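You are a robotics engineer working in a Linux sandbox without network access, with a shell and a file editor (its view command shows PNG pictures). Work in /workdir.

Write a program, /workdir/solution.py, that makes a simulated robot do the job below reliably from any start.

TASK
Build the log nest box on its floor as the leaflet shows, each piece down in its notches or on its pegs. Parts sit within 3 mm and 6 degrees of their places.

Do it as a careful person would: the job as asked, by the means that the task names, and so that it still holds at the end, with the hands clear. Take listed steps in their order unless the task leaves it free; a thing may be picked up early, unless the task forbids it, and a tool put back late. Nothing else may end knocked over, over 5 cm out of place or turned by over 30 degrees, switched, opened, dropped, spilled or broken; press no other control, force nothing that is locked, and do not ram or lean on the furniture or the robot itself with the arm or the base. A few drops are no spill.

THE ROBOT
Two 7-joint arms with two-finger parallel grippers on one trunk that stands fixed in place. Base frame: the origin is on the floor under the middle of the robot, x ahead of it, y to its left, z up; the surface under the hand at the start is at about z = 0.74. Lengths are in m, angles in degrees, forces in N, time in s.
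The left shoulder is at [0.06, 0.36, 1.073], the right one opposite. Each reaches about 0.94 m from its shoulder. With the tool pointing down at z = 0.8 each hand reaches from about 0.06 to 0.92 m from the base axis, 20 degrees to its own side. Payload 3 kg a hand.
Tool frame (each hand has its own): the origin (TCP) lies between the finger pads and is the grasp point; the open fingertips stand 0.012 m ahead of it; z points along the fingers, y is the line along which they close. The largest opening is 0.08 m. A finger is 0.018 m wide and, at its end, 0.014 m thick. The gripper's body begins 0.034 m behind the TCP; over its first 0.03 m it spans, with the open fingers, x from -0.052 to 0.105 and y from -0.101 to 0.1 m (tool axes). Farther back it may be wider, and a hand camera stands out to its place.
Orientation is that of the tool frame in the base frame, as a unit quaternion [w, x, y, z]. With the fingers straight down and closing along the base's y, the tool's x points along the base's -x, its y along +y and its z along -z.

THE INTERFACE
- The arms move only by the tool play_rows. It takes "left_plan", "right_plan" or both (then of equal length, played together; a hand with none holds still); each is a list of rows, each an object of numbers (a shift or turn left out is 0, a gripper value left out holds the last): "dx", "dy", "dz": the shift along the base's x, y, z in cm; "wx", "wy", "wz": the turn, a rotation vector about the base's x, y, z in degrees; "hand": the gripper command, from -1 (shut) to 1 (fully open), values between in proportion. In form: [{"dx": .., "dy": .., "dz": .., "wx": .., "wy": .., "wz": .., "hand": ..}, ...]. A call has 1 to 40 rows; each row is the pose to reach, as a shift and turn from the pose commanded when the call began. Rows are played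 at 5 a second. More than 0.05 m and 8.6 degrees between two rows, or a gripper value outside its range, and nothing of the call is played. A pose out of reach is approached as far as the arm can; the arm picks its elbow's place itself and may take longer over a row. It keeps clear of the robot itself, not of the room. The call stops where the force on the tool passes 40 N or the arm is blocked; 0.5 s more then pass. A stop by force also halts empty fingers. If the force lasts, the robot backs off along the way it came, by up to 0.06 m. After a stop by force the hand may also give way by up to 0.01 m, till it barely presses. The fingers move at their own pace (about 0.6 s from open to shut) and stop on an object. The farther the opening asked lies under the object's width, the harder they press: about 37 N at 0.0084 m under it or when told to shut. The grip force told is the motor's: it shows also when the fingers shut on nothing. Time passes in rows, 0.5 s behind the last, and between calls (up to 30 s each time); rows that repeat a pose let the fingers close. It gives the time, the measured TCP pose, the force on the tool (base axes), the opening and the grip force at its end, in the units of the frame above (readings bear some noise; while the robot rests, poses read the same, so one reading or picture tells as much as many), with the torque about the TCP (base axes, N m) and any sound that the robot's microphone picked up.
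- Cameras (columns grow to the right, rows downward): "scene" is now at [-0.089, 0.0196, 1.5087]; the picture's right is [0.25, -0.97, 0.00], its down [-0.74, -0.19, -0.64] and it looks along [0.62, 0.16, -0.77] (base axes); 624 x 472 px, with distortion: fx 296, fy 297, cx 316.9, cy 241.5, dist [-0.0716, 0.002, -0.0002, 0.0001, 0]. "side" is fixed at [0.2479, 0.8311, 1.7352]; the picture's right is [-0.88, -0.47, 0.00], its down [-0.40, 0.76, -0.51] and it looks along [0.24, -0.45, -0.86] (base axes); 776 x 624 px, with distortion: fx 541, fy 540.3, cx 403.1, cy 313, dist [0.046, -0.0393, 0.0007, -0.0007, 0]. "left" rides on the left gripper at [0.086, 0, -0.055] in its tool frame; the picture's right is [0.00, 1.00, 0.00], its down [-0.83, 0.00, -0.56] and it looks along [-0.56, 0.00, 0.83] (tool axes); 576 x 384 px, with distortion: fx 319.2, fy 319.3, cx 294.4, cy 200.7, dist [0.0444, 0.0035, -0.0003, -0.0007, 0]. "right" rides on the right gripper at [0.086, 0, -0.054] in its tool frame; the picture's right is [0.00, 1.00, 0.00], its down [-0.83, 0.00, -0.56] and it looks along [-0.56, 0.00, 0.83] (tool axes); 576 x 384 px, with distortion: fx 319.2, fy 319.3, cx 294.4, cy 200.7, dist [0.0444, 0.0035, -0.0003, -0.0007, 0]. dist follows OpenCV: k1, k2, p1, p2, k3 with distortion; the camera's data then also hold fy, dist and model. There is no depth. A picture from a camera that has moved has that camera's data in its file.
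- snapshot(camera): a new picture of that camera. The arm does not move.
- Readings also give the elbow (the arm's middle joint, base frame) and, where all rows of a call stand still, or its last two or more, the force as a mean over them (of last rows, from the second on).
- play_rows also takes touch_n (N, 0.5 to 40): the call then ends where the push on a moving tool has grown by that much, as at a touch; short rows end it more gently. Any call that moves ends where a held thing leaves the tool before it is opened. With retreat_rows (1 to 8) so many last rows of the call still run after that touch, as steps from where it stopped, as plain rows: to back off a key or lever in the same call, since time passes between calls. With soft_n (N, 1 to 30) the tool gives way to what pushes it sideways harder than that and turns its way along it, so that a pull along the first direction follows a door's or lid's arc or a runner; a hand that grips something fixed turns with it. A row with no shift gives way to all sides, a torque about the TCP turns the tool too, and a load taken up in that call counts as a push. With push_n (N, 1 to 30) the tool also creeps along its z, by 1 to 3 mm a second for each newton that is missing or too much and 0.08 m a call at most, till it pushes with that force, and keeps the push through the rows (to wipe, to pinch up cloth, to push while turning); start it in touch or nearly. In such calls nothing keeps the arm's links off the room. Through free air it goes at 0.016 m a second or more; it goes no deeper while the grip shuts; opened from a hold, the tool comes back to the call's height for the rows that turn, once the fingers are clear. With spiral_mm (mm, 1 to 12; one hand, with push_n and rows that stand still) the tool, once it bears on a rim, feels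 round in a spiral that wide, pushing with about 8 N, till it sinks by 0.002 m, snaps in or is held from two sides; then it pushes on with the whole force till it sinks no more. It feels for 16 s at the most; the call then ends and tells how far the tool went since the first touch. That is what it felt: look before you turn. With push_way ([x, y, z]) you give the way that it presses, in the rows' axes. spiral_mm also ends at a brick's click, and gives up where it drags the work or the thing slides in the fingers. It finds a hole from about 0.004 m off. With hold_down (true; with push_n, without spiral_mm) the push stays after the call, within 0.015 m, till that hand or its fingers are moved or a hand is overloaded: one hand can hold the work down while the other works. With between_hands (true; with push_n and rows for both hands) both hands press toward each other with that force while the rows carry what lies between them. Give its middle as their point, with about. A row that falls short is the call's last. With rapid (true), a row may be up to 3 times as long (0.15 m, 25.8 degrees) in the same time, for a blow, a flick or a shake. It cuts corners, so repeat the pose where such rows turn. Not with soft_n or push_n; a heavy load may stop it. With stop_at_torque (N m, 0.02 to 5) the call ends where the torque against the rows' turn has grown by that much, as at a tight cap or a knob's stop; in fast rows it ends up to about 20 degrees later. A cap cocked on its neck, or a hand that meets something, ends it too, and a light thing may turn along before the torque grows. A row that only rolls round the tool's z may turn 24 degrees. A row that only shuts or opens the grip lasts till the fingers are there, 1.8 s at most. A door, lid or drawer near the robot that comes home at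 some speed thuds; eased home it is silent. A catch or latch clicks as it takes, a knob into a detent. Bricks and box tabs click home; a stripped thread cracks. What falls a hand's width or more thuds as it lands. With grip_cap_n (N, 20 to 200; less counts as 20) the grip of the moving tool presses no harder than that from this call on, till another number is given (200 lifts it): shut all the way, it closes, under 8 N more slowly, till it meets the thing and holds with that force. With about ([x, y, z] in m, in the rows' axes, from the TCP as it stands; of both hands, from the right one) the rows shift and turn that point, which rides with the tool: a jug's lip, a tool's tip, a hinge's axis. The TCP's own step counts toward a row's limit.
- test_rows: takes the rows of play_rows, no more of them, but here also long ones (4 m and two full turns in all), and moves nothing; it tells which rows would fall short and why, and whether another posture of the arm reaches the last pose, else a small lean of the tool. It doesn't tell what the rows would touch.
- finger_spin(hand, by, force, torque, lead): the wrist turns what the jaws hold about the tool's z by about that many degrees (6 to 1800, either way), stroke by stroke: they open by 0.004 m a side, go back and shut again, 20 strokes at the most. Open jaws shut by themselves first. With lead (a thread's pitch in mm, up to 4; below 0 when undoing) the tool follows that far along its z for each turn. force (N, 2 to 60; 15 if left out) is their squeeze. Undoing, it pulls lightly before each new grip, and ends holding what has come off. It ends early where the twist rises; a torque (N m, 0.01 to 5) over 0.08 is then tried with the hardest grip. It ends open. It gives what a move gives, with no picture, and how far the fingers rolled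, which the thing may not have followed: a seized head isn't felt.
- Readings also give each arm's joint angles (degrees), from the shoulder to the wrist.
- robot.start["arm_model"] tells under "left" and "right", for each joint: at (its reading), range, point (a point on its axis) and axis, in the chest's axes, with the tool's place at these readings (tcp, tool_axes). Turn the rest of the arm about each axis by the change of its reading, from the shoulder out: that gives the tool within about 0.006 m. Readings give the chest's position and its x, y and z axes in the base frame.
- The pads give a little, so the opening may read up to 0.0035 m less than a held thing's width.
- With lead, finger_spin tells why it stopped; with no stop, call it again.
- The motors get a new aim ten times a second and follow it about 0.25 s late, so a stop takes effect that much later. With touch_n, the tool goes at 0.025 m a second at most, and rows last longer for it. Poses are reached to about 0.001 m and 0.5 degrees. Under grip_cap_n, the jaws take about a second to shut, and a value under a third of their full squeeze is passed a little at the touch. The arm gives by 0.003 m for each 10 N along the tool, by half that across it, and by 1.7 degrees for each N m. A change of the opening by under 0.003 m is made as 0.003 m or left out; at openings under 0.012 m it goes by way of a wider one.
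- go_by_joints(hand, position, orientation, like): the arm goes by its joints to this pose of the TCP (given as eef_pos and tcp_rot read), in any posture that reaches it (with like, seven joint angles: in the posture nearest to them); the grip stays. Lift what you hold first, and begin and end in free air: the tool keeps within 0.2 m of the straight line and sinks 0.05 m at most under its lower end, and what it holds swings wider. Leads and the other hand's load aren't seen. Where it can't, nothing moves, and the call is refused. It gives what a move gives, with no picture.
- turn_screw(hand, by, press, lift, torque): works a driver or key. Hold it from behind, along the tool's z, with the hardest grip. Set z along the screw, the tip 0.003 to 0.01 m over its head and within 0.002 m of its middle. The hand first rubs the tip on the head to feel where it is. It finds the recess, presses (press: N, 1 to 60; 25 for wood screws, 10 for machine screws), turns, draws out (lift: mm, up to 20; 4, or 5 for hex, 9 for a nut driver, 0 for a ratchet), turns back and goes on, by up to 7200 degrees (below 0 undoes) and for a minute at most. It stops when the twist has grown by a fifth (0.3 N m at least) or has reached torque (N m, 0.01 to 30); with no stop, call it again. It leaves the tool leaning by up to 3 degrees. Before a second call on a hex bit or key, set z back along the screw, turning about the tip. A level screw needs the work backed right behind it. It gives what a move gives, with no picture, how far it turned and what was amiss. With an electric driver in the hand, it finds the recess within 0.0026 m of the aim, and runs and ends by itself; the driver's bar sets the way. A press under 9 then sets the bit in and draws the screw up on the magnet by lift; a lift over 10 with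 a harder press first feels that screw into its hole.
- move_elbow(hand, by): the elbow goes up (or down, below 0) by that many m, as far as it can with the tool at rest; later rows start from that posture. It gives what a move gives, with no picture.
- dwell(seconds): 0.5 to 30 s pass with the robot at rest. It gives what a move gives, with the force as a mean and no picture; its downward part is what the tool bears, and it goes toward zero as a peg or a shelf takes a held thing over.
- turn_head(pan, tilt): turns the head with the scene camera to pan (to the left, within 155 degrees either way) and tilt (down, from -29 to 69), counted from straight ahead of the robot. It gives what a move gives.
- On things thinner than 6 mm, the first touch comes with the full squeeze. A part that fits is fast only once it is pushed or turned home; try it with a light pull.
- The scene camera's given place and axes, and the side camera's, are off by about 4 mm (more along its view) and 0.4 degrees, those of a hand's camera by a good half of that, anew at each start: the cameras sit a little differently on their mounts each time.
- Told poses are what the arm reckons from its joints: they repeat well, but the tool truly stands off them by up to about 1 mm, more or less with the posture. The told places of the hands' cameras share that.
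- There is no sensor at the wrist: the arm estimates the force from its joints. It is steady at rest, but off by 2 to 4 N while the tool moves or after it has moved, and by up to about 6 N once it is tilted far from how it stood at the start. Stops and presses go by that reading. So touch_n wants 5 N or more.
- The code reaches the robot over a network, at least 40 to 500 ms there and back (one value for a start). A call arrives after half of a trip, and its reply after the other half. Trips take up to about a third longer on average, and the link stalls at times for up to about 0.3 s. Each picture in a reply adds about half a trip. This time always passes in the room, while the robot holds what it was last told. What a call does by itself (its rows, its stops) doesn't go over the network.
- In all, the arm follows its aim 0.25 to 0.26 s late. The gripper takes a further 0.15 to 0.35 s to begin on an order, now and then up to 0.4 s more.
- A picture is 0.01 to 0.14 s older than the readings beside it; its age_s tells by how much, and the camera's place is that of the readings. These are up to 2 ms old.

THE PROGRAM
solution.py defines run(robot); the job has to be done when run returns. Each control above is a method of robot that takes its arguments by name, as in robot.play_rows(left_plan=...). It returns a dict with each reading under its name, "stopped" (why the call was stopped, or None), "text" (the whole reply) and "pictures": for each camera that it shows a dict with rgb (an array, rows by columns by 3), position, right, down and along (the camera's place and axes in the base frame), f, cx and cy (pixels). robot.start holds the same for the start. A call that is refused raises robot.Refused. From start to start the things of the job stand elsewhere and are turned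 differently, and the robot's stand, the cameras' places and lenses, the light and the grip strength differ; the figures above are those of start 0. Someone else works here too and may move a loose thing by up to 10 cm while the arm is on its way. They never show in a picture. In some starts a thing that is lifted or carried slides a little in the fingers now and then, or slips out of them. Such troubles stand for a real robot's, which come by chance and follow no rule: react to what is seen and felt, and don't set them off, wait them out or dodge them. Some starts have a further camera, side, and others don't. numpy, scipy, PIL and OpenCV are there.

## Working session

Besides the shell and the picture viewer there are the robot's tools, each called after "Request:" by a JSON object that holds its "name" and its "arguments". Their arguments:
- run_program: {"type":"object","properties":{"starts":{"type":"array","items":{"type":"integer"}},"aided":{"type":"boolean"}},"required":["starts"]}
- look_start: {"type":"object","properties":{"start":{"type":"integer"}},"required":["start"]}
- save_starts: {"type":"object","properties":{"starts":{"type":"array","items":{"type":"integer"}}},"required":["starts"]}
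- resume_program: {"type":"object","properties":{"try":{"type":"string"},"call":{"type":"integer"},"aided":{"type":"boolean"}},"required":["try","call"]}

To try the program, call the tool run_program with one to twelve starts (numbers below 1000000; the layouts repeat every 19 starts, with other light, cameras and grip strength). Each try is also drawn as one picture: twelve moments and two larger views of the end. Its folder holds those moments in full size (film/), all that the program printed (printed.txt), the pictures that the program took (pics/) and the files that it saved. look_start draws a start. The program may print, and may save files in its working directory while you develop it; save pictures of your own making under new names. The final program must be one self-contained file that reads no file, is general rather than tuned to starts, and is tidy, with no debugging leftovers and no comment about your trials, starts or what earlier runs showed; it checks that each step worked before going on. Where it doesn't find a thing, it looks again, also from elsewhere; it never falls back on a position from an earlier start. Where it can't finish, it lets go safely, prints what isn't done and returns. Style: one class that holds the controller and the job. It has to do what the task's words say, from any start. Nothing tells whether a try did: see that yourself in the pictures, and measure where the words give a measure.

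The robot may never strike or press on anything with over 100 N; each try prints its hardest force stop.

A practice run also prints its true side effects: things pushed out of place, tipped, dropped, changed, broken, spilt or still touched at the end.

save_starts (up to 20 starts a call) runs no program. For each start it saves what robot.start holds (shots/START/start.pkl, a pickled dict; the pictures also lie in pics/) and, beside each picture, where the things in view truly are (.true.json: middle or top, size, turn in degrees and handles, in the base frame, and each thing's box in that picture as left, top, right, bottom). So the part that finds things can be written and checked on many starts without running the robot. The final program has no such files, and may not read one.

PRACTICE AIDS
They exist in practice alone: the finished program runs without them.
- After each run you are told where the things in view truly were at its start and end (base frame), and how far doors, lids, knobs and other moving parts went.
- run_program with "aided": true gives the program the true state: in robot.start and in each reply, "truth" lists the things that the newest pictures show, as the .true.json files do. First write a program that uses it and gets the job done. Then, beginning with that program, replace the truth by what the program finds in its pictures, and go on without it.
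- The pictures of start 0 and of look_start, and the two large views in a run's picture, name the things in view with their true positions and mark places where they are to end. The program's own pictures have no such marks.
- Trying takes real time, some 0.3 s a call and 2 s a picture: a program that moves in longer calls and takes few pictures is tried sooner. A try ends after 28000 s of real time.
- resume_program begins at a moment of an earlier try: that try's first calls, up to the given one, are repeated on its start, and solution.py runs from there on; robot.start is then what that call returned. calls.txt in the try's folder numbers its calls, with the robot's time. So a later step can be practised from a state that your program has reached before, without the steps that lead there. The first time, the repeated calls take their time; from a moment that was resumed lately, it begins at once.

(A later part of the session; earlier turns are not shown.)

```bash
cd /workdir; ls runs | tail -20; cat runs/054_start148/printed.txt | tail -30; wc -l src/*.py
```

```text
053_start133
053_start134
053_start135
053_start136
053_start137
053_start138
053_start139
053_start140
054_start141
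054_start142
054_start143
054_start144
054_start145
054_start146
054_start147
054_start148
054_start149
054_start150
054_start151
054_start152
[48] Piece 1: the long log does not sit in the fingers as it should.
[56] Piece 1: the long log does not lie as expected.
[344] Piece 16: a ridge is no longer where it was.
[377] Piece 16: a ridge is no longer where it was.
[410] Piece 16: a ridge is no longer where it was.
[444] Piece 16: a ridge is no longer where it was.
[477] Piece 16: a ridge is no longer where it was.
[510] Piece 16: a ridge is no longer where it was.
[544] Piece 16: a ridge is no longer where it was.
[577] Piece 16: a ridge is no longer where it was.
[578] Not built in: gable, ridge, roof, roof, chimney.
built 15 real 1179
  272 src/a_shapes.py
  426 src/b_vision.py
  126 src/c_arm.py
  235 src/d_job.py
  582 src/e_job.py
  146 src/z_dev.py
 1787 total
```

```bash
cd /workdir; cat src/a_shapes.py src/b_vision.py
```

```text
"""Builds the log nest box of the leaflet with two arms and their hand cameras.

Poses are 4 x 4 matrices in the base frame, in metres; shapes are drawn in millimetres.
"""
from collections import Counter
from contextlib import suppress
from functools import cache, partial
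from itertools import chain, islice, product
from types import SimpleNamespace as Record

import cv2
import numpy as np
from numpy.linalg import inv, norm
from scipy.ndimage import gaussian_filter1d
from scipy.spatial import ConvexHull
from scipy.spatial.transform import Rotation

MM = 1e-3
TABLE = 0.74
UP = (0, 0, 1)
HANDS = ("left", "right")


def changed(record, **fields):
    return Record(**{**vars(record), **fields})


def cheapest(records, count=None):
    return sorted(records, key=lambda record: record.cost)[:count]


def other_than(hand):
    return HANDS[hand == "left"]


# ---------------------------------------------------------------- poses

def frame(x=0.0, y=0.0, z=0.0, yaw=0.0, pitch=0.0, roll=0.0):
    pose = np.eye(4)
    pose[:3, :3] = Rotation.from_euler("ZYX", [yaw, pitch, roll], degrees=True).as_matrix()
    pose[:3, 3] = x, y, z
    return pose


def twist(motion):
    """The pose made of a shift and a rotation vector."""
    pose = frame(*motion[:3])
    pose[:3, :3] = Rotation.from_rotvec(motion[3:]).as_matrix()
    return pose


def untwist(pose):
    return np.r_[pose[:3, 3], Rotation.from_matrix(pose[:3, :3]).as_rotvec()]


def raised(pose, distance, way=UP):
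    return frame(*np.multiply(way, distance * MM)) @ pose


def apply(pose, points):
    return points @ pose[:3, :3].T + pose[:3, 3]


def apart(a, b):
    """Distance and angle (degrees) between two poses."""
    motion = untwist(inv(a) @ b)
    return norm(motion[:3]), np.degrees(norm(motion[3:]))


def spread(x, y, z, roll, pitch, yaw):
    """How far a pose may be off along and about its own axes, from mm and degrees."""
    return np.r_[np.multiply([x, y, z], MM), np.radians([roll, pitch, yaw])]


# ---------------------------------------------------------------- shapes

def box(x0, x1, y0, y1, z0, z1):
    return np.array([[[x0, y0, z], [x1, y0, z], [x1, y1, z], [x0, y1, z]] for z in (z0, z1)], float)


def lathe(*profile):
    angle = np.linspace(0, 2 * np.pi, 20, endpoint=False)
    return np.array([np.c_[r * np.cos(angle), r * np.sin(angle), 0 * angle + z] for r, z in profile])


def prism(section, half_depth):
    """An outline in x and z, drawn out along y."""
    return np.array([[(x, y, z) for x, z in section] for y in (-half_depth, half_depth)], float)


def peg(height):
    return lathe((3.75, 0), (3.75, height - 1.3), (2.5, height))


def log_body(length, notch, half=False):
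    """Rings of a notched log along x, and the convex solids that fill it."""
    z = np.array([0, 3, 5.5, 7.5, 9, 10, 10.6, 10.9, 11])
    y = (11 ** 3 - z ** 3) ** (1 / 3)
    y, z = np.r_[y, -y[-2::-1]], np.r_[z, z[-2::-1]]
    if not half:
        y, z = np.r_[y, -y[1:-1]], np.r_[z, -z[1:-1]]
    cut = np.clip(z, -5.5, 5.5)
    flare, flat = abs(z - cut) * 2 / 5.5, 0 * z
    end = [(notch - 11.35 - flare, y, z), (notch - 11.35 + flat, y, cut), (notch + 11.35 + flat, y, cut),
           (notch + 11.35 + flare, y, z), (length / 2 - 1.5 + flat, y, z), (length / 2 + flat, 0.86 * y, 0.86 * z)]
    end = np.transpose(end, (0, 2, 1))
    rings = np.concatenate([end[::-1] * [-1, 1, 1], end])
    coarse = rings[:, ::2]
    return rings, [coarse[[0, 2]], coarse[[3, 8]], coarse[[5, 6]], coarse[[9, 11]]]


def edge_samples(rings, step):
    """Points on the edges of a lofted body: place, direction and the normals of the two faces."""
    after = np.roll(rings, -1, axis=1)
    caps = [np.broadcast_to(np.cross(a, b).sum(0), rings[:1].shape)
            for a, b in ((after[0], rings[0]), (rings[-1], after[-1]))]
    faces = np.concatenate([caps[0], np.cross(after[:-1] - rings[1:], after[1:] - rings[:-1]), caps[1]])
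    faces *= np.sign(caps[1][0, 0] @ (rings[-1] - rings[0]).mean(0))
    faces /= norm(faces, axis=2, keepdims=True) + 1e-9
    pairs = ((rings, rings[:-1]), (after, rings[1:]), (faces[:-1], faces[1:-1]),
             (faces[1:], np.roll(faces[1:-1], 1, axis=1)))
    start, end, one, other = (np.vstack([a.reshape(-1, 3), b.reshape(-1, 3)]) for a, b in pairs)
    length = norm(end - start, axis=1)
    real = (length > 1e-3) & (norm(one, axis=1) * norm(other, axis=1) > 0.5) & ((one * other).sum(1) < 0.99999)
    count = np.ceil(length / step).astype(int) * real
    i = np.repeat(np.arange(len(count)), count)
    share = (np.arange(len(i)) - (count.cumsum() - count)[i] + 0.5) / count[i]
    along = (end - start)[i]
    return (start[i] + along * share[:, None]) * MM, along / count[i, None] * MM, one[i], other[i]


def make_shape(bodies, solids, step=2.5):
    """Edge samples for fitting, convex solids for hiding, and a cloud of surface points for clearances."""
    points, pieces, one, other = map(np.vstack, zip(*(edge_samples(rings, step) for rings in bodies)))
    low, high = points.min(0), points.max(0)
    hulls = [ConvexHull(s.reshape(-1, 3) * MM) for s in (box(*np.c_[low, high].ravel() / MM), *solids)]
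    planes = [np.unique(hull.equations.round(7), axis=0) for hull in hulls]
    blend = np.array([(i, j, 30 - i - j) for i in range(31) for j in range(31 - i)]) / 30
    skin = np.vstack([points] + [(blend @ hull.points[hull.simplices]).reshape(-1, 3) for hull in hulls[1:]])
    _, sparse = np.unique(np.round(skin / (2.2 * step * MM)) @ [1e6, 1e3, 1], return_index=True)
    return Record(points=points, pieces=pieces, normals=(one, other), sharp=(one * other).sum(1) < 0.8,
                  low=low, high=high, bounds=planes[0], solids=planes[1:], cloud=skin[sparse])


def make_shapes():
    long, long_solids = log_body(188, 66)
    short, short_solids = log_body(152, 48)
    spike = peg(14) + [0, 0, 11]

    board = box(-105, 105, -85, 85, 0, 20)
    sill, sill_solids = log_body(152, 48, half=True)
    sills = [[s[..., [1, 0, 2]] + [x, 0, 20] for x in (-66, 66)] for s in (sill, *sill_solids)]

    notch = [(34.4, 0), (36.65, 5.5), (59.35, 5.5), (61.6, 0)]
    side = notch + [(76, 0), (76, 12.7), (13.3, 61.6), (12.2, 61.6), (11.4, 56)]
    gable = prism(side + [(-x, z) for x, z in side[::-1]], 11)
    slope, pin = gable[:, [1, 2, 5, 6, 8]], apply(frame(52.7, 0, 30.8, pitch=38), peg(12.3))
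    pins = [pin, pin * [-1, 1, 1]]

    panel = [box(-98, 98, -50, 50, 0, 6), box(-45, 45, -7, 7, 6, 19.5)]
    holes = [lathe((4.9, 0), (4.9, 6)) + [x, 0, 0] for x in (-66, 66)]
    chimney = lathe((10, 0), (10, 34), (12.5, 34.1), (12.5, 36), (0.3, 43.5))
    stand = prism([(0, 0), (125, 270), (250, 0)], 210)
    return {
        "floor": make_shape([board, *sills[0]], [board, *sum(sills[1:], [])]),
        "long log": make_shape([long], long_solids),
        "short log": make_shape([short], short_solids),
        "ridge": make_shape([long, spike], [*long_solids, spike]),
        "gable": make_shape([gable, *pins], [gable[:, [0, 8, 9, 17]], slope, slope * [-1, 1, 1], *pins]),
        "roof": make_shape(panel + holes, panel),
        "chimney": make_shape([chimney], [chimney[:2], chimney[2:]], step=1.5),
        "leaflet": make_shape([stand], [stand], step=5),
    }


SHAPES = make_shapes()
LOGS = ("long log", "short log", "ridge")
UPRIGHT = frame()


def make_part(kind, pose):
    return Record(kind=kind, shape=SHAPES[kind], pose=pose)


def sort_of(part):
    """The kind that a part is sought as: the ridge looks like a long log."""
    return part.kind.replace("ridge", "long log")


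@cache
def lies(kind):
    """The ways in which a part can lie on the table."""
    if kind == "chimney":
        return [UPRIGHT, frame(pitch=86), frame(pitch=-86)]
    return [UPRIGHT, frame(roll=90), frame(roll=-90)] if kind in (*LOGS, "gable") else [UPRIGHT]


def lie_of(part):
    return max(lies(part.kind), key=lambda lie: lie[2, :3] @ part.pose[2, :3])


def level(part):
    """The part's frame without its lie, so that z points up."""
    return part.pose @ inv(lie_of(part))


def heading(pose):
    return np.degrees(np.arctan2(pose[1, 0], pose[0, 0]))


def resting(kind, x, y, yaw, lie=UPRIGHT):
    """The pose of a part that lies on the table."""
    return frame(x, y, TABLE - (SHAPES[kind].points @ lie[2, :3]).min(), yaw) @ lie


def settled(part):
    """The pose that the part would have if it lay flat on the table where it is."""
    return resting(part.kind, *part.pose[:2, 3], heading(level(part)), lie_of(part))


def astray(part, pose):
    """How far each point of the part is from where it would be at that pose."""
    return norm(apply(part.pose - pose, part.shape.cloud), axis=1)


def askew(part):
    """Whether the part leans or lies on something else."""
    return astray(part, settled(part)).mean() > 2.5 * MM


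def cloud_of(parts):
    return np.vstack([np.zeros((0, 3))] + [apply(part.pose, part.shape.cloud) for part in parts])


def without(parts, *left_out):
    return [part for part in parts if all(part is not other for other in left_out)]


def distance(part, other):
    return norm((part.pose - other.pose)[:2, 3])


def core_of(shape):
    """Points a little way under a shape's surface."""
    return 0.8 * shape.cloud + 0.2 * shape.cloud.mean(0)


def clashes(part, others):
    """Whether a good share of the part lies within the others."""
    core = apply(part.pose, core_of(part.shape)[::3])
    inside = np.zeros(len(core), bool)
    for other in others:
        for solid in other.shape.solids if distance(part, other) < 0.4 else ():
            inside |= (apply(inv(other.pose), core) @ solid[:, :3].T + solid[:, 3] < 0).all(1)
    return inside.mean() > 0.15


def leaflet_steps():
    """The pieces in the leaflet's order, each with its place in the floor's frame."""
    steps = []
    for course in range(7):
        z = (31.1 + 11.1 * course) * MM
        for side in (-1, 1):
            steps.append(("short log", frame(side * 66 * MM, 0, z, 90)) if course % 2 else
                         ("long log", frame(0, side * 48 * MM, z)))
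    steps += [("gable", frame(side * 66 * MM, 0, 97.8 * MM, 90)) for side in (-1, 1)]
    steps += [("ridge", frame(z=159.4 * MM))]
    steps += [("roof", frame(0, side * 53.7 * MM, 127.9 * MM, roll=-side * 38)) for side in (-1, 1)]
    return steps + [("chimney", frame(z=170.4 * MM))]


STEPS = leaflet_steps()


# ---------------------------------------------------------------- fitting shapes to pictures

MOUNT = spread(3, 3, 3, 0.3, 0.3, 0.3)
IN_HAND = spread(3, 0.4, 2, 0.7, 3, 0.4)
SWING = spread(2, 0.8, 1.5, 0.5, 2.2, 0.5)


def make_view(picture, hand, tool, width):
    """A hand camera's picture with its lens, its told place and the pixels that the fingers leave free."""
    told = np.eye(4)
    told[:3] = np.transpose([picture[key] for key in ("right", "down", "along", "position")])
    told = twist(untwist(told))
    view = Record(hand=hand, told=told, pose=told, rgb=np.asarray(picture["rgb"]),
                  focal=np.array([picture["f"], picture.get("fy", picture["f"])]),
                  centre=np.array([picture["cx"], picture["cy"]]), dist=picture.get("dist", np.zeros(5)))
    view.light = (view.rgb / np.float32(255)) ** 1.5
    view.free = np.ones(view.rgb.shape[:2], np.uint8)
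    gap = width / MM / 2
    for side, (thick, top, tip) in product((-1, 1), ((17, -8, 13), (32, -36, -8))):
        finger = box(-11, 11, side * (gap - 1), side * (gap + thick), top, tip).reshape(-1, 3) * MM
        corners = project(view, apply(tool, finger)).astype(np.int32)
        cv2.fillConvexPoly(view.free, cv2.convexHull(corners), 0)
    return view


def shrunk(view):
    """The view at half its size, for things so near that their edges are soft."""
    light = cv2.resize(cv2.GaussianBlur(view.light, (0, 0), 0.5), None, fx=0.5, fy=0.5, interpolation=cv2.INTER_AREA)
    return changed(view, light=light, free=view.free[::2, ::2], focal=view.focal / 2, centre=view.centre / 2 - 0.25)


def project(view, points):
    """Pixels of points; what lies behind the camera or far aside lands outside the picture."""
    local = apply(inv(view.pose), points)
    x, y = (np.clip(local[..., i] / np.maximum(local[..., 2], 1e-6), -1.5, 1.5) for i in (0, 1))
    k1, k2, p1, p2, k3 = view.dist
    r = x * x + y * y
    gain = 1 + r * (k1 + r * (k2 + r * k3))
    bent = [x * gain + 2 * p1 * x * y + p2 * (r + 2 * x * x), y * gain + 2 * p2 * x * y + p1 * (r + 2 * y * y)]
    return np.stack(bent, -1) * view.focal + view.centre


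def sample(image, pixels, outside=None):
    mode = cv2.BORDER_REPLICATE if outside is None else cv2.BORDER_CONSTANT
    return cv2.remap(image, pixels.astype(np.float32), None, cv2.INTER_LINEAR, borderMode=mode, borderValue=outside)


def pierces(planes, eye, points):
    """Whether the lines from the eye to the points pass through a convex solid."""
    near, far = (p @ planes[:, :3].T + planes[:, 3] + 0.2 * MM for p in (points, eye))
    with np.errstate(divide="ignore", invalid="ignore"):
        cross = near / (near - far)
    enter = np.where(near > 0, np.where(far <= 0, cross, np.inf), 0).max(1)
    leave = np.where(far > 0, np.where(near <= 0, cross, -np.inf), 1).min(1)
    return enter < leave


def in_sight(view, points, scene):
    """Indices of the points that lie in the picture, hidden by neither a finger nor a part of the scene."""
    pixels = project(view, points)
    i = np.flatnonzero(((pixels > 4) & (pixels < np.subtract(view.free.shape[::-1], 5))).all(1))
    i = i[view.free[pixels[i, 1].astype(int), pixels[i, 0].astype(int)] > 0]
    for part in scene:
        into = inv(part.pose)
        eye, local = apply(into, view.pose[:3, 3]), apply(into, points[i])
        near = np.flatnonzero(pierces(part.shape.bounds, eye, local))
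        if len(near):
            i = np.delete(i, near[np.any([pierces(s, eye, local[near]) for s in part.shape.solids], 0)])
    return i


def outline(view, part, scene):
    """Indices of the part's edge samples that should show as edges in the picture."""
    shape = part.shape
    sight = apply(inv(part.pose), view.pose[:3, 3]) - shape.points
    one, other = ((normals * sight).sum(1) > 0 for normals in shape.normals)
    i = np.flatnonzero((one != other) | (one & shape.sharp))
    return i[in_sight(view, apply(part.pose, shape.points[i]), [part] + [p for p in scene if p is not part])]


def find_edges(view, points, pieces, radius):
    """Looks across each projected edge piece for the picture's edge."""
    pixels = project(view, points)
    along = project(view, points + pieces / 2) - project(view, points - pieces / 2)
    length = norm(along, axis=1) + 1e-9
    along /= length[:, None]
    across = along[:, ::-1] * [1, -1]
    steps = np.arange(-radius - 2, radius + 2.1, 0.5)
    lines = pixels[:, None] + across[:, None] * steps[:, None]
    profile = sum(sample(view.light, lines + k * along[:, None]) for k in (-1, 0, 1)) / 3
    slope = 2 * norm(gaussian_filter1d(profile, 1.4, axis=1, order=1), axis=2)
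    peaks = (slope >= np.roll(slope, 1, 1)) & (slope > np.roll(slope, -1, 1)) & (abs(steps) <= radius)
< truncated lines 367-403 >
            edges = find_edges(view, points, pieces, radius)
            slots, effect = [b], leverage(parts[0].pose, points, edges.gradient)
            if mounts:
                slots += [len(bodies) + HANDS.index(view.hand), len(bodies) + len(HANDS) + v]
                effect = np.hstack([effect, np.tile(-leverage(view.pose, points, edges.gradient), 2)])
            blocks.append((np.add.outer(np.multiply(slots, 6), range(6)).ravel(), effect, edges))
        step = np.zeros(moved.size)
        for power in (0, 1, 1, 2, 2, 2):
            matrix, pull = np.diag(trust), -trust * moved.ravel()
            for columns, effect, edges in blocks:
                miss = (edges.offset - effect @ step[columns]) / max(0.5, radius / 4)
                weighted = effect.T * edges.strength * edges.share / (1 + miss ** 2) ** power / max(1, radius / 3) ** 2
                matrix[np.ix_(columns, columns)] += weighted @ effect
                pull[columns] += weighted @ edges.offset
            step = np.linalg.solve(matrix, pull)
        moved += step.reshape(-1, 6)
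        for (parts, _), motion in zip(bodies, step.reshape(-1, 6)):
            shift = parts[0].pose @ twist(motion) @ inv(parts[0].pose)
            for part in parts:
                part.pose = shift @ part.pose
        if mounts:
            mounts.update(zip(HANDS, map(twist, moved[len(bodies):])))
            for view, drift in zip(views, moved[-len(views):]):
                view.pose = view.told @ mounts[view.hand] @ twist(drift)


def agreement(views, part, scene, among=None):
    """The share of the part's visible edges (or of some among them) that the pictures bear out, and their amount."""
    found = total = 0.0
    for view in views:
        i = outline(view, part, scene)
        i = i if among is None else i[among[i]]
        if len(i):
            pieces = part.shape.pieces[i] @ part.pose[:3, :3].T
            edges = find_edges(view, apply(part.pose, part.shape.points[i]), pieces, 2)
            found += (edges.share * edges.strength * (abs(edges.offset) < 1.3)).sum()
            total += edges.share.sum()
    return found / max(total, 1.0), total


def joint_agreement(views, parts, scene):
    """The same share for several parts together; it tends to a half where little of them shows."""
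    shares, amounts = np.transpose([agreement(views, part, scene) for part in parts])
    return (shares @ amounts + 8) / (amounts.sum() + 17)


def bareness(views, piece, below, scene):
    """The share of those edges of the parts below that the piece would hide, and that show all the same."""
    def tally(scene):
        shares, amounts = np.transpose([agreement(views, part, scene) for part in below])
        return np.array([shares @ amounts, amounts.sum()])
    found, total = tally(scene) - tally(scene + [piece])
    return (found + 1) / (total + 3)


def likeness(views, part, scene):
    """How well the pictures bear out a part: its lengthwise edges and the others count alike."""
    lengthwise = abs(part.shape.pieces[:, 0]) > 0.99 * norm(part.shape.pieces, axis=1)
    shares = [agreement(views, part, scene, among) for among in (lengthwise, ~lengthwise)]
    return np.mean([share for share, amount in shares if amount > 4] or [0])


def peg_likeness(views, pose, scene):
    """How well the pictures bear out the ridge's peg on a long log at that pose."""
    ridge = make_part("ridge", pose)
    share, amount = agreement(best_views(views, ridge), ridge, scene, ridge.shape.points[:, 2] > 12.5 * MM)
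    return share * amount / (amount + 4)


def fit_held(view, part, tool):
    """Fits a held part, which may have sunk or swung in the fingers, from many poses, and keeps the likeliest fit."""
    seat, coarse, fits = inv(tool) @ part.pose, shrunk(view), []
    down = tool[:3, :3] @ (tool[2, :3] * [-1, 0, -1]) / norm(tool[2, [0, 2]])
    for k, offset in enumerate(np.random.default_rng(0).normal(size=(32, 6)) * SWING):
        part.pose = raised(tool, 2 * (k % 8), down) @ twist(offset * (k >= 8)) @ seat
        if k >= 8:
            fit([coarse], [([part], IN_HAND)], [], (6, 4, 3))
        fit([view], [([part], IN_HAND)], [], (5, 3, 2, 2))
        moved = part.pose @ inv(seat)
        sunk = max((moved - tool)[:3, 3] @ down / MM, 0)
        strangeness = norm(untwist(inv(raised(tool, sunk, down)) @ moved) / SWING) ** 2 + 1.2 * np.sqrt(sunk)
        fits.append((agreement([view], part, [])[0] - 0.015 * strangeness, part.pose))
    part.pose = max(fits, key=lambda pair: pair[0])[1]


def best_views(views, part, count=5):
    """The views that show most of a part."""
    def shown(view):
        points = cloud_of([part])[::10]
        return len(in_sight(view, points, [])) / norm(view.pose[:3, 3] - points.mean(0))
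    return sorted(views, key=shown)[-count:]


def likeliest_fit(views, guesses, leeway, scene):
    """Fits each guess, and gives the one that the pictures bear out best, with its likeness."""
    best = Record(likeness=0)
    for part in guesses:
        near = best_views(views, part)
        fit(near, [([part], leeway(part))], scene, (8, 6, 4, 3, 2))
        part.likeness = likeness(near, part, scene)
        if part.likeness > best.likeness and not clashes(part, scene):
            best = part
    return best


# ---------------------------------------------------------------- finding parts on the table

CELL = 2 * MM
GRID = np.stack(np.meshgrid(np.arange(0.12, 1.1, CELL), np.arange(-0.7, 1.08, CELL), indexing="ij"), -1)


def grid_at(height):
    return np.dstack([GRID, np.full(GRID.shape[:2], TABLE + height * MM)])


def ramp(values, zero, one):
    return np.clip((values - zero) / (one - zero), 0, 1)


def colours(view):
    """How much each pixel looks like wood, roof, chimney, paper and bare table, judged against the table's colour."""
    tone = np.log(cv2.GaussianBlur(view.rgb.astype(np.float32), (0, 0), 0.7) + 8)
    middle = project(view, grid_at(0)[70:400:4, 130:750:4])
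    spots = sample(tone, middle)[sample(view.free, middle, 0) > 0]
    tone -= np.median(spots[spots[:, 1] < np.percentile(spots[:, 1], 60)], axis=0)
    bright, red, blue = tone[..., 1], tone[..., 0] - tone[..., 1], tone[..., 2] - tone[..., 1]
    return {
        "wood": ramp(bright - 2 * blue, 0.4, 0.8) * ramp(red, -0.45, -0.3) * ramp(blue, 0.14, 0.06),
        "green": ramp(red, -0.3, -0.5) * ramp(blue, -0.3, -0.15),
        "black": ramp(blue - red, 0.15, 0.35) * ramp(bright, 0.6, 0.3) * ramp(red, -0.6, -0.45),
        "paper": cv2.morphologyEx(ramp(bright, 0.5, 0.8) * ramp(blue, -0.02, 0.08), cv2.MORPH_CLOSE, np.ones((7, 7))),
        "bare": ramp(np.hypot(red, blue), 0.22, 0.14) * ramp(bright, 0.8, 0.6),
    }


def plan_of(views, colour, height):
    """A map of that colour on the level at that height (mm), from all views, the steep ones counting most."""
    points = grid_at(height)
    total, weights = np.zeros(GRID.shape[:2], np.float32), np.full(GRID.shape[:2], 1e-6, np.float32)
    for view in views:
        pixels, sight = project(view, points), view.pose[:3, 3] - points
        weight = sample(view.free, pixels, 0) * (sight[..., 2] / norm(sight, axis=2)) ** 8
        total += weight * sample(view.colours[colour], pixels)
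        weights += weight
    return total / weights


def stencil(half_length, half_width, yaw):
    """A filter that answers to a filled rectangle (mm) with an empty surround."""
    reach = int((np.hypot(half_length, half_width) + 10) * MM / CELL)
    x, y = np.mgrid[-reach:reach + 1, -reach:reach + 1] * CELL / MM
    c, s = np.cos(np.radians(yaw)), np.sin(np.radians(yaw))
    u, v = abs(c * x + s * y) - half_length, abs(c * y - s * x) - half_width
    zones = (np.maximum(u, v) < -1, (abs(v - 6) < 3) & (u < 0), (abs(u - 6) < 3) & (v < 0))
    return sum(weight * zone / zone.sum() for weight, zone in zip((1, -0.5, -0.5), zones)).astype(np.float32)


# kind: colour, and sections as (height, half length, half width, weight)
SECTIONS = {
    "floor": ("wood", [(15, 105, 85, 1)]),
    "long log": ("wood", [(13, 94, 11, 1)]),
    "short log": ("wood", [(13, 76, 11, 1)]),
    "gable": ("wood", [(13, 76, 11, 0.5), (44, 38, 11, 0.7)]),
    "roof": ("green", [(6, 98, 50, 1)]),
    "chimney": ("black", [(13, 8, 8, 0.5), (36, 10, 10, 0.5)]),
}


def candidates(views, kinds, least):
    """Likely upright parts of these kinds, the likeliest first."""
    plans = {key: plan_of(views, *key) for key in {(SECTIONS[k][0], s[0]) for k in kinds for s in SECTIONS[k][1]}}
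    found = []
    for kind in kinds:
        colour, sections = SECTIONS[kind]
        best, yaws = np.zeros(GRID.shape[:2], np.float32), np.zeros(GRID.shape[:2])
        for yaw in range(0, 180, 180 if kind == "chimney" else 4):
            score = sum(weight * cv2.filter2D(plans[colour, height], -1, stencil(length, width, yaw))
                        for height, length, width, weight in sections)
            yaws[score > best] = yaw
            best = np.maximum(best, score)
        for i, j in np.argwhere((best > least) & (best == cv2.dilate(best, np.ones((15, 15))))):
            found.append((best[i, j], make_part(kind, resting(kind, *GRID[i, j], yaws[i, j]))))
    return [part for _, part in sorted(found, key=lambda pair: -pair[0])]


def hull_of(mask, share):
    """The convex hull of a map's larger patches."""
    rims = cv2.findContours(mask.astype(np.uint8), cv2.RETR_EXTERNAL, cv2.CHAIN_APPROX_SIMPLE)[0]
    if not rims:
        raise RuntimeError("the table or the leaflet was not seen")
    least = share * max(map(cv2.contourArea, rims))
    points = np.vstack([rim for rim in rims if cv2.contourArea(rim) >= least])
    return cv2.fillConvexPoly(np.zeros(mask.shape, np.float32), cv2.convexHull(points), 1)


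def find_ground(views):
    """A map of the table's top."""
    return hull_of(cv2.morphologyEx(plan_of(views, "bare", 0), cv2.MORPH_OPEN, np.ones((25, 25))) > 0.6, 0.15)


def find_leaflet(views, ground):
    """The leaflet on its stand, from the two near corners of its bright patch."""
    paper = GRID[hull_of(plan_of(views, "paper", 2) * ground > 0.5, 0.2) > 0]
    right, left = (paper[(paper @ [1, side * 0.6]).argmin()] for side in (1, -1))
    x, y = left - right
    return make_part("leaflet", resting("leaflet", *(left + right) / 2, np.degrees(np.arctan2(-x, y))))


def cells(points):
    """The maps' indices at these points."""
    index = np.clip(np.round((points[..., :2] - GRID[0, 0]) / CELL), 0, np.subtract(GRID.shape[:2], 1)).astype(int)
    return index[..., 0], index[..., 1]


def height_map(parts):
    """How high the parts stand over each cell of the table."""
    heights, cloud = np.zeros(GRID.shape[:2]), cloud_of(parts)
    np.maximum.at(heights, cells(cloud), cloud[:, 2] - TABLE)
    return cv2.morphologyEx(heights, cv2.MORPH_CLOSE, np.ones((5, 5)))


# ---------------------------------------------------------------- finding a part that fell, however it lies

def edge_field(view, scene):
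    """Each pixel's edge as a vector at twice its angle; edges that the scene accounts for count less."""
    light = cv2.GaussianBlur(view.light, (0, 0), 0.7)
    down, right = np.gradient(light, axis=(0, 1))
    field = np.dstack([(right ** 2 - down ** 2).sum(2), (2 * right * down).sum(2)])
    size = norm(field, axis=2) + 1e-12
    weight = view.free.astype(np.float32)
    for part in scene:
        for pixel in project(view, apply(part.pose, part.shape.points[outline(view, part, scene)])):
            cv2.circle(weight, pixel.round().astype(int), 2, 0.2, -1)
    weight *= ramp(np.sqrt(size) / (light.mean(2) + 0.08), 0.03, 0.15) / size
    return cv2.GaussianBlur(field * weight[..., None], (0, 0), 1.5)


def apply_each(poses, points):
    return points @ poses[:, :3, :3].transpose(0, 2, 1) + poses[:, None, :3, 3]


def dropped(shape, turn, spots, heights):
    """The poses in which a part, turned so, tips to rest over each of the spots."""
    points = apply(turn, shape.cloud)
    middle = points.mean(0)
    points = points[points[:, 2].argsort()] - middle
    feet = points[np.unique(np.round(points[:, :2] / (12 * MM)) @ [1e3, 1], return_index=True)[1]]
    lift = heights[cells(spots[:, None] + feet[:, :2])] - feet[:, 2]
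    slope = np.zeros((len(spots), 2))
    for step in 0.25 * 0.75 ** np.arange(13):
        lever = feet[(lift - slope @ feet[:, :2].T).argmax(1), :2]
        slope += step * lever / np.maximum(norm(lever, axis=1, keepdims=True), 0.04)
    tilts = Rotation.from_rotvec(np.arctan(slope) @ [[0, -1, 0], [1, 0, 0]]).as_matrix()
    poses = np.tile(turn, (len(spots), 1, 1))
    poses[:, :3, :3] = tilts @ turn[:3, :3]
    poses[:, :3, 3] = np.c_[spots, TABLE + (lift - slope @ feet[:, :2].T).max(1)] - tilts @ middle
    return poses


def promise(views, kind, colour, poses):
    """A quick score for many like poses of a part, from its colour and its edges."""
    shape = SHAPES[kind]
    core = core_of(shape)[:: len(shape.cloud) // 8]
    score = np.mean([sample(view.colours[colour], project(view, apply_each(poses, core)), 1) for view in views], (0, 2))
    likely = np.flatnonzero(score > 0.6)
    score *= 0.2
    for view in views if len(likely) else ():
        model = make_part(kind, poses[likely[len(likely) // 2]])
        i = outline(view, model, [])
        i = i[:: len(i) // 30 + 1]
        if len(i):
            start, end = (project(view, apply(model.pose, shape.points[i] + k * shape.pieces[i])) for k in (0, 1))
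            angle = 2 * np.arctan2(*(end - start).T[::-1])
            edges = sample(view.edges, project(view, apply_each(poses[likely], shape.points[i])), 0)
            score[likely] -= (edges * np.c_[np.cos(angle), np.sin(angle)]).sum(2).mean(1) / len(views)
    return score


def fallen_guesses(views, kind, scene, ground):
    """Likely poses of a part that lies on the table or on anything in the scene, the likeliest first."""
    colour, guesses = SECTIONS[kind][0], []
    heights = height_map(scene)
    for view in views:
        view.edges = edge_field(view, scene)
    coloured = np.max([plan_of(views, colour, height) for height in range(10, 200, 24)], axis=0) * ground > 0.6
    places = GRID[::2, ::2][coloured[::2, ::2]]
    tiles = np.round(places / 0.16) @ [1e3, 1]
    for spots in (places[tiles == tile] for tile in np.unique(tiles)):
        near = best_views(views, make_part("floor", resting("floor", *spots.mean(0), 0)))
        slants = (0, 35, -35) if kind in LOGS and heights[cells(spots)].max() > 50 * MM else (0,)
        for lie, slant, yaw in product(lies(kind)[: 2 if kind in LOGS else 3], slants, range(0, 180, 5)):
            poses = dropped(SHAPES[kind], frame(yaw=yaw, pitch=slant) @ lie, spots, heights)
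            score = promise(near, kind, colour, poses)
            guesses += [(score[i], poses[i]) for i in score.argsort()[-2:]]
    return [make_part(kind, pose) for _, pose in sorted(guesses, key=lambda guess: -guess[0])[:80]]
```

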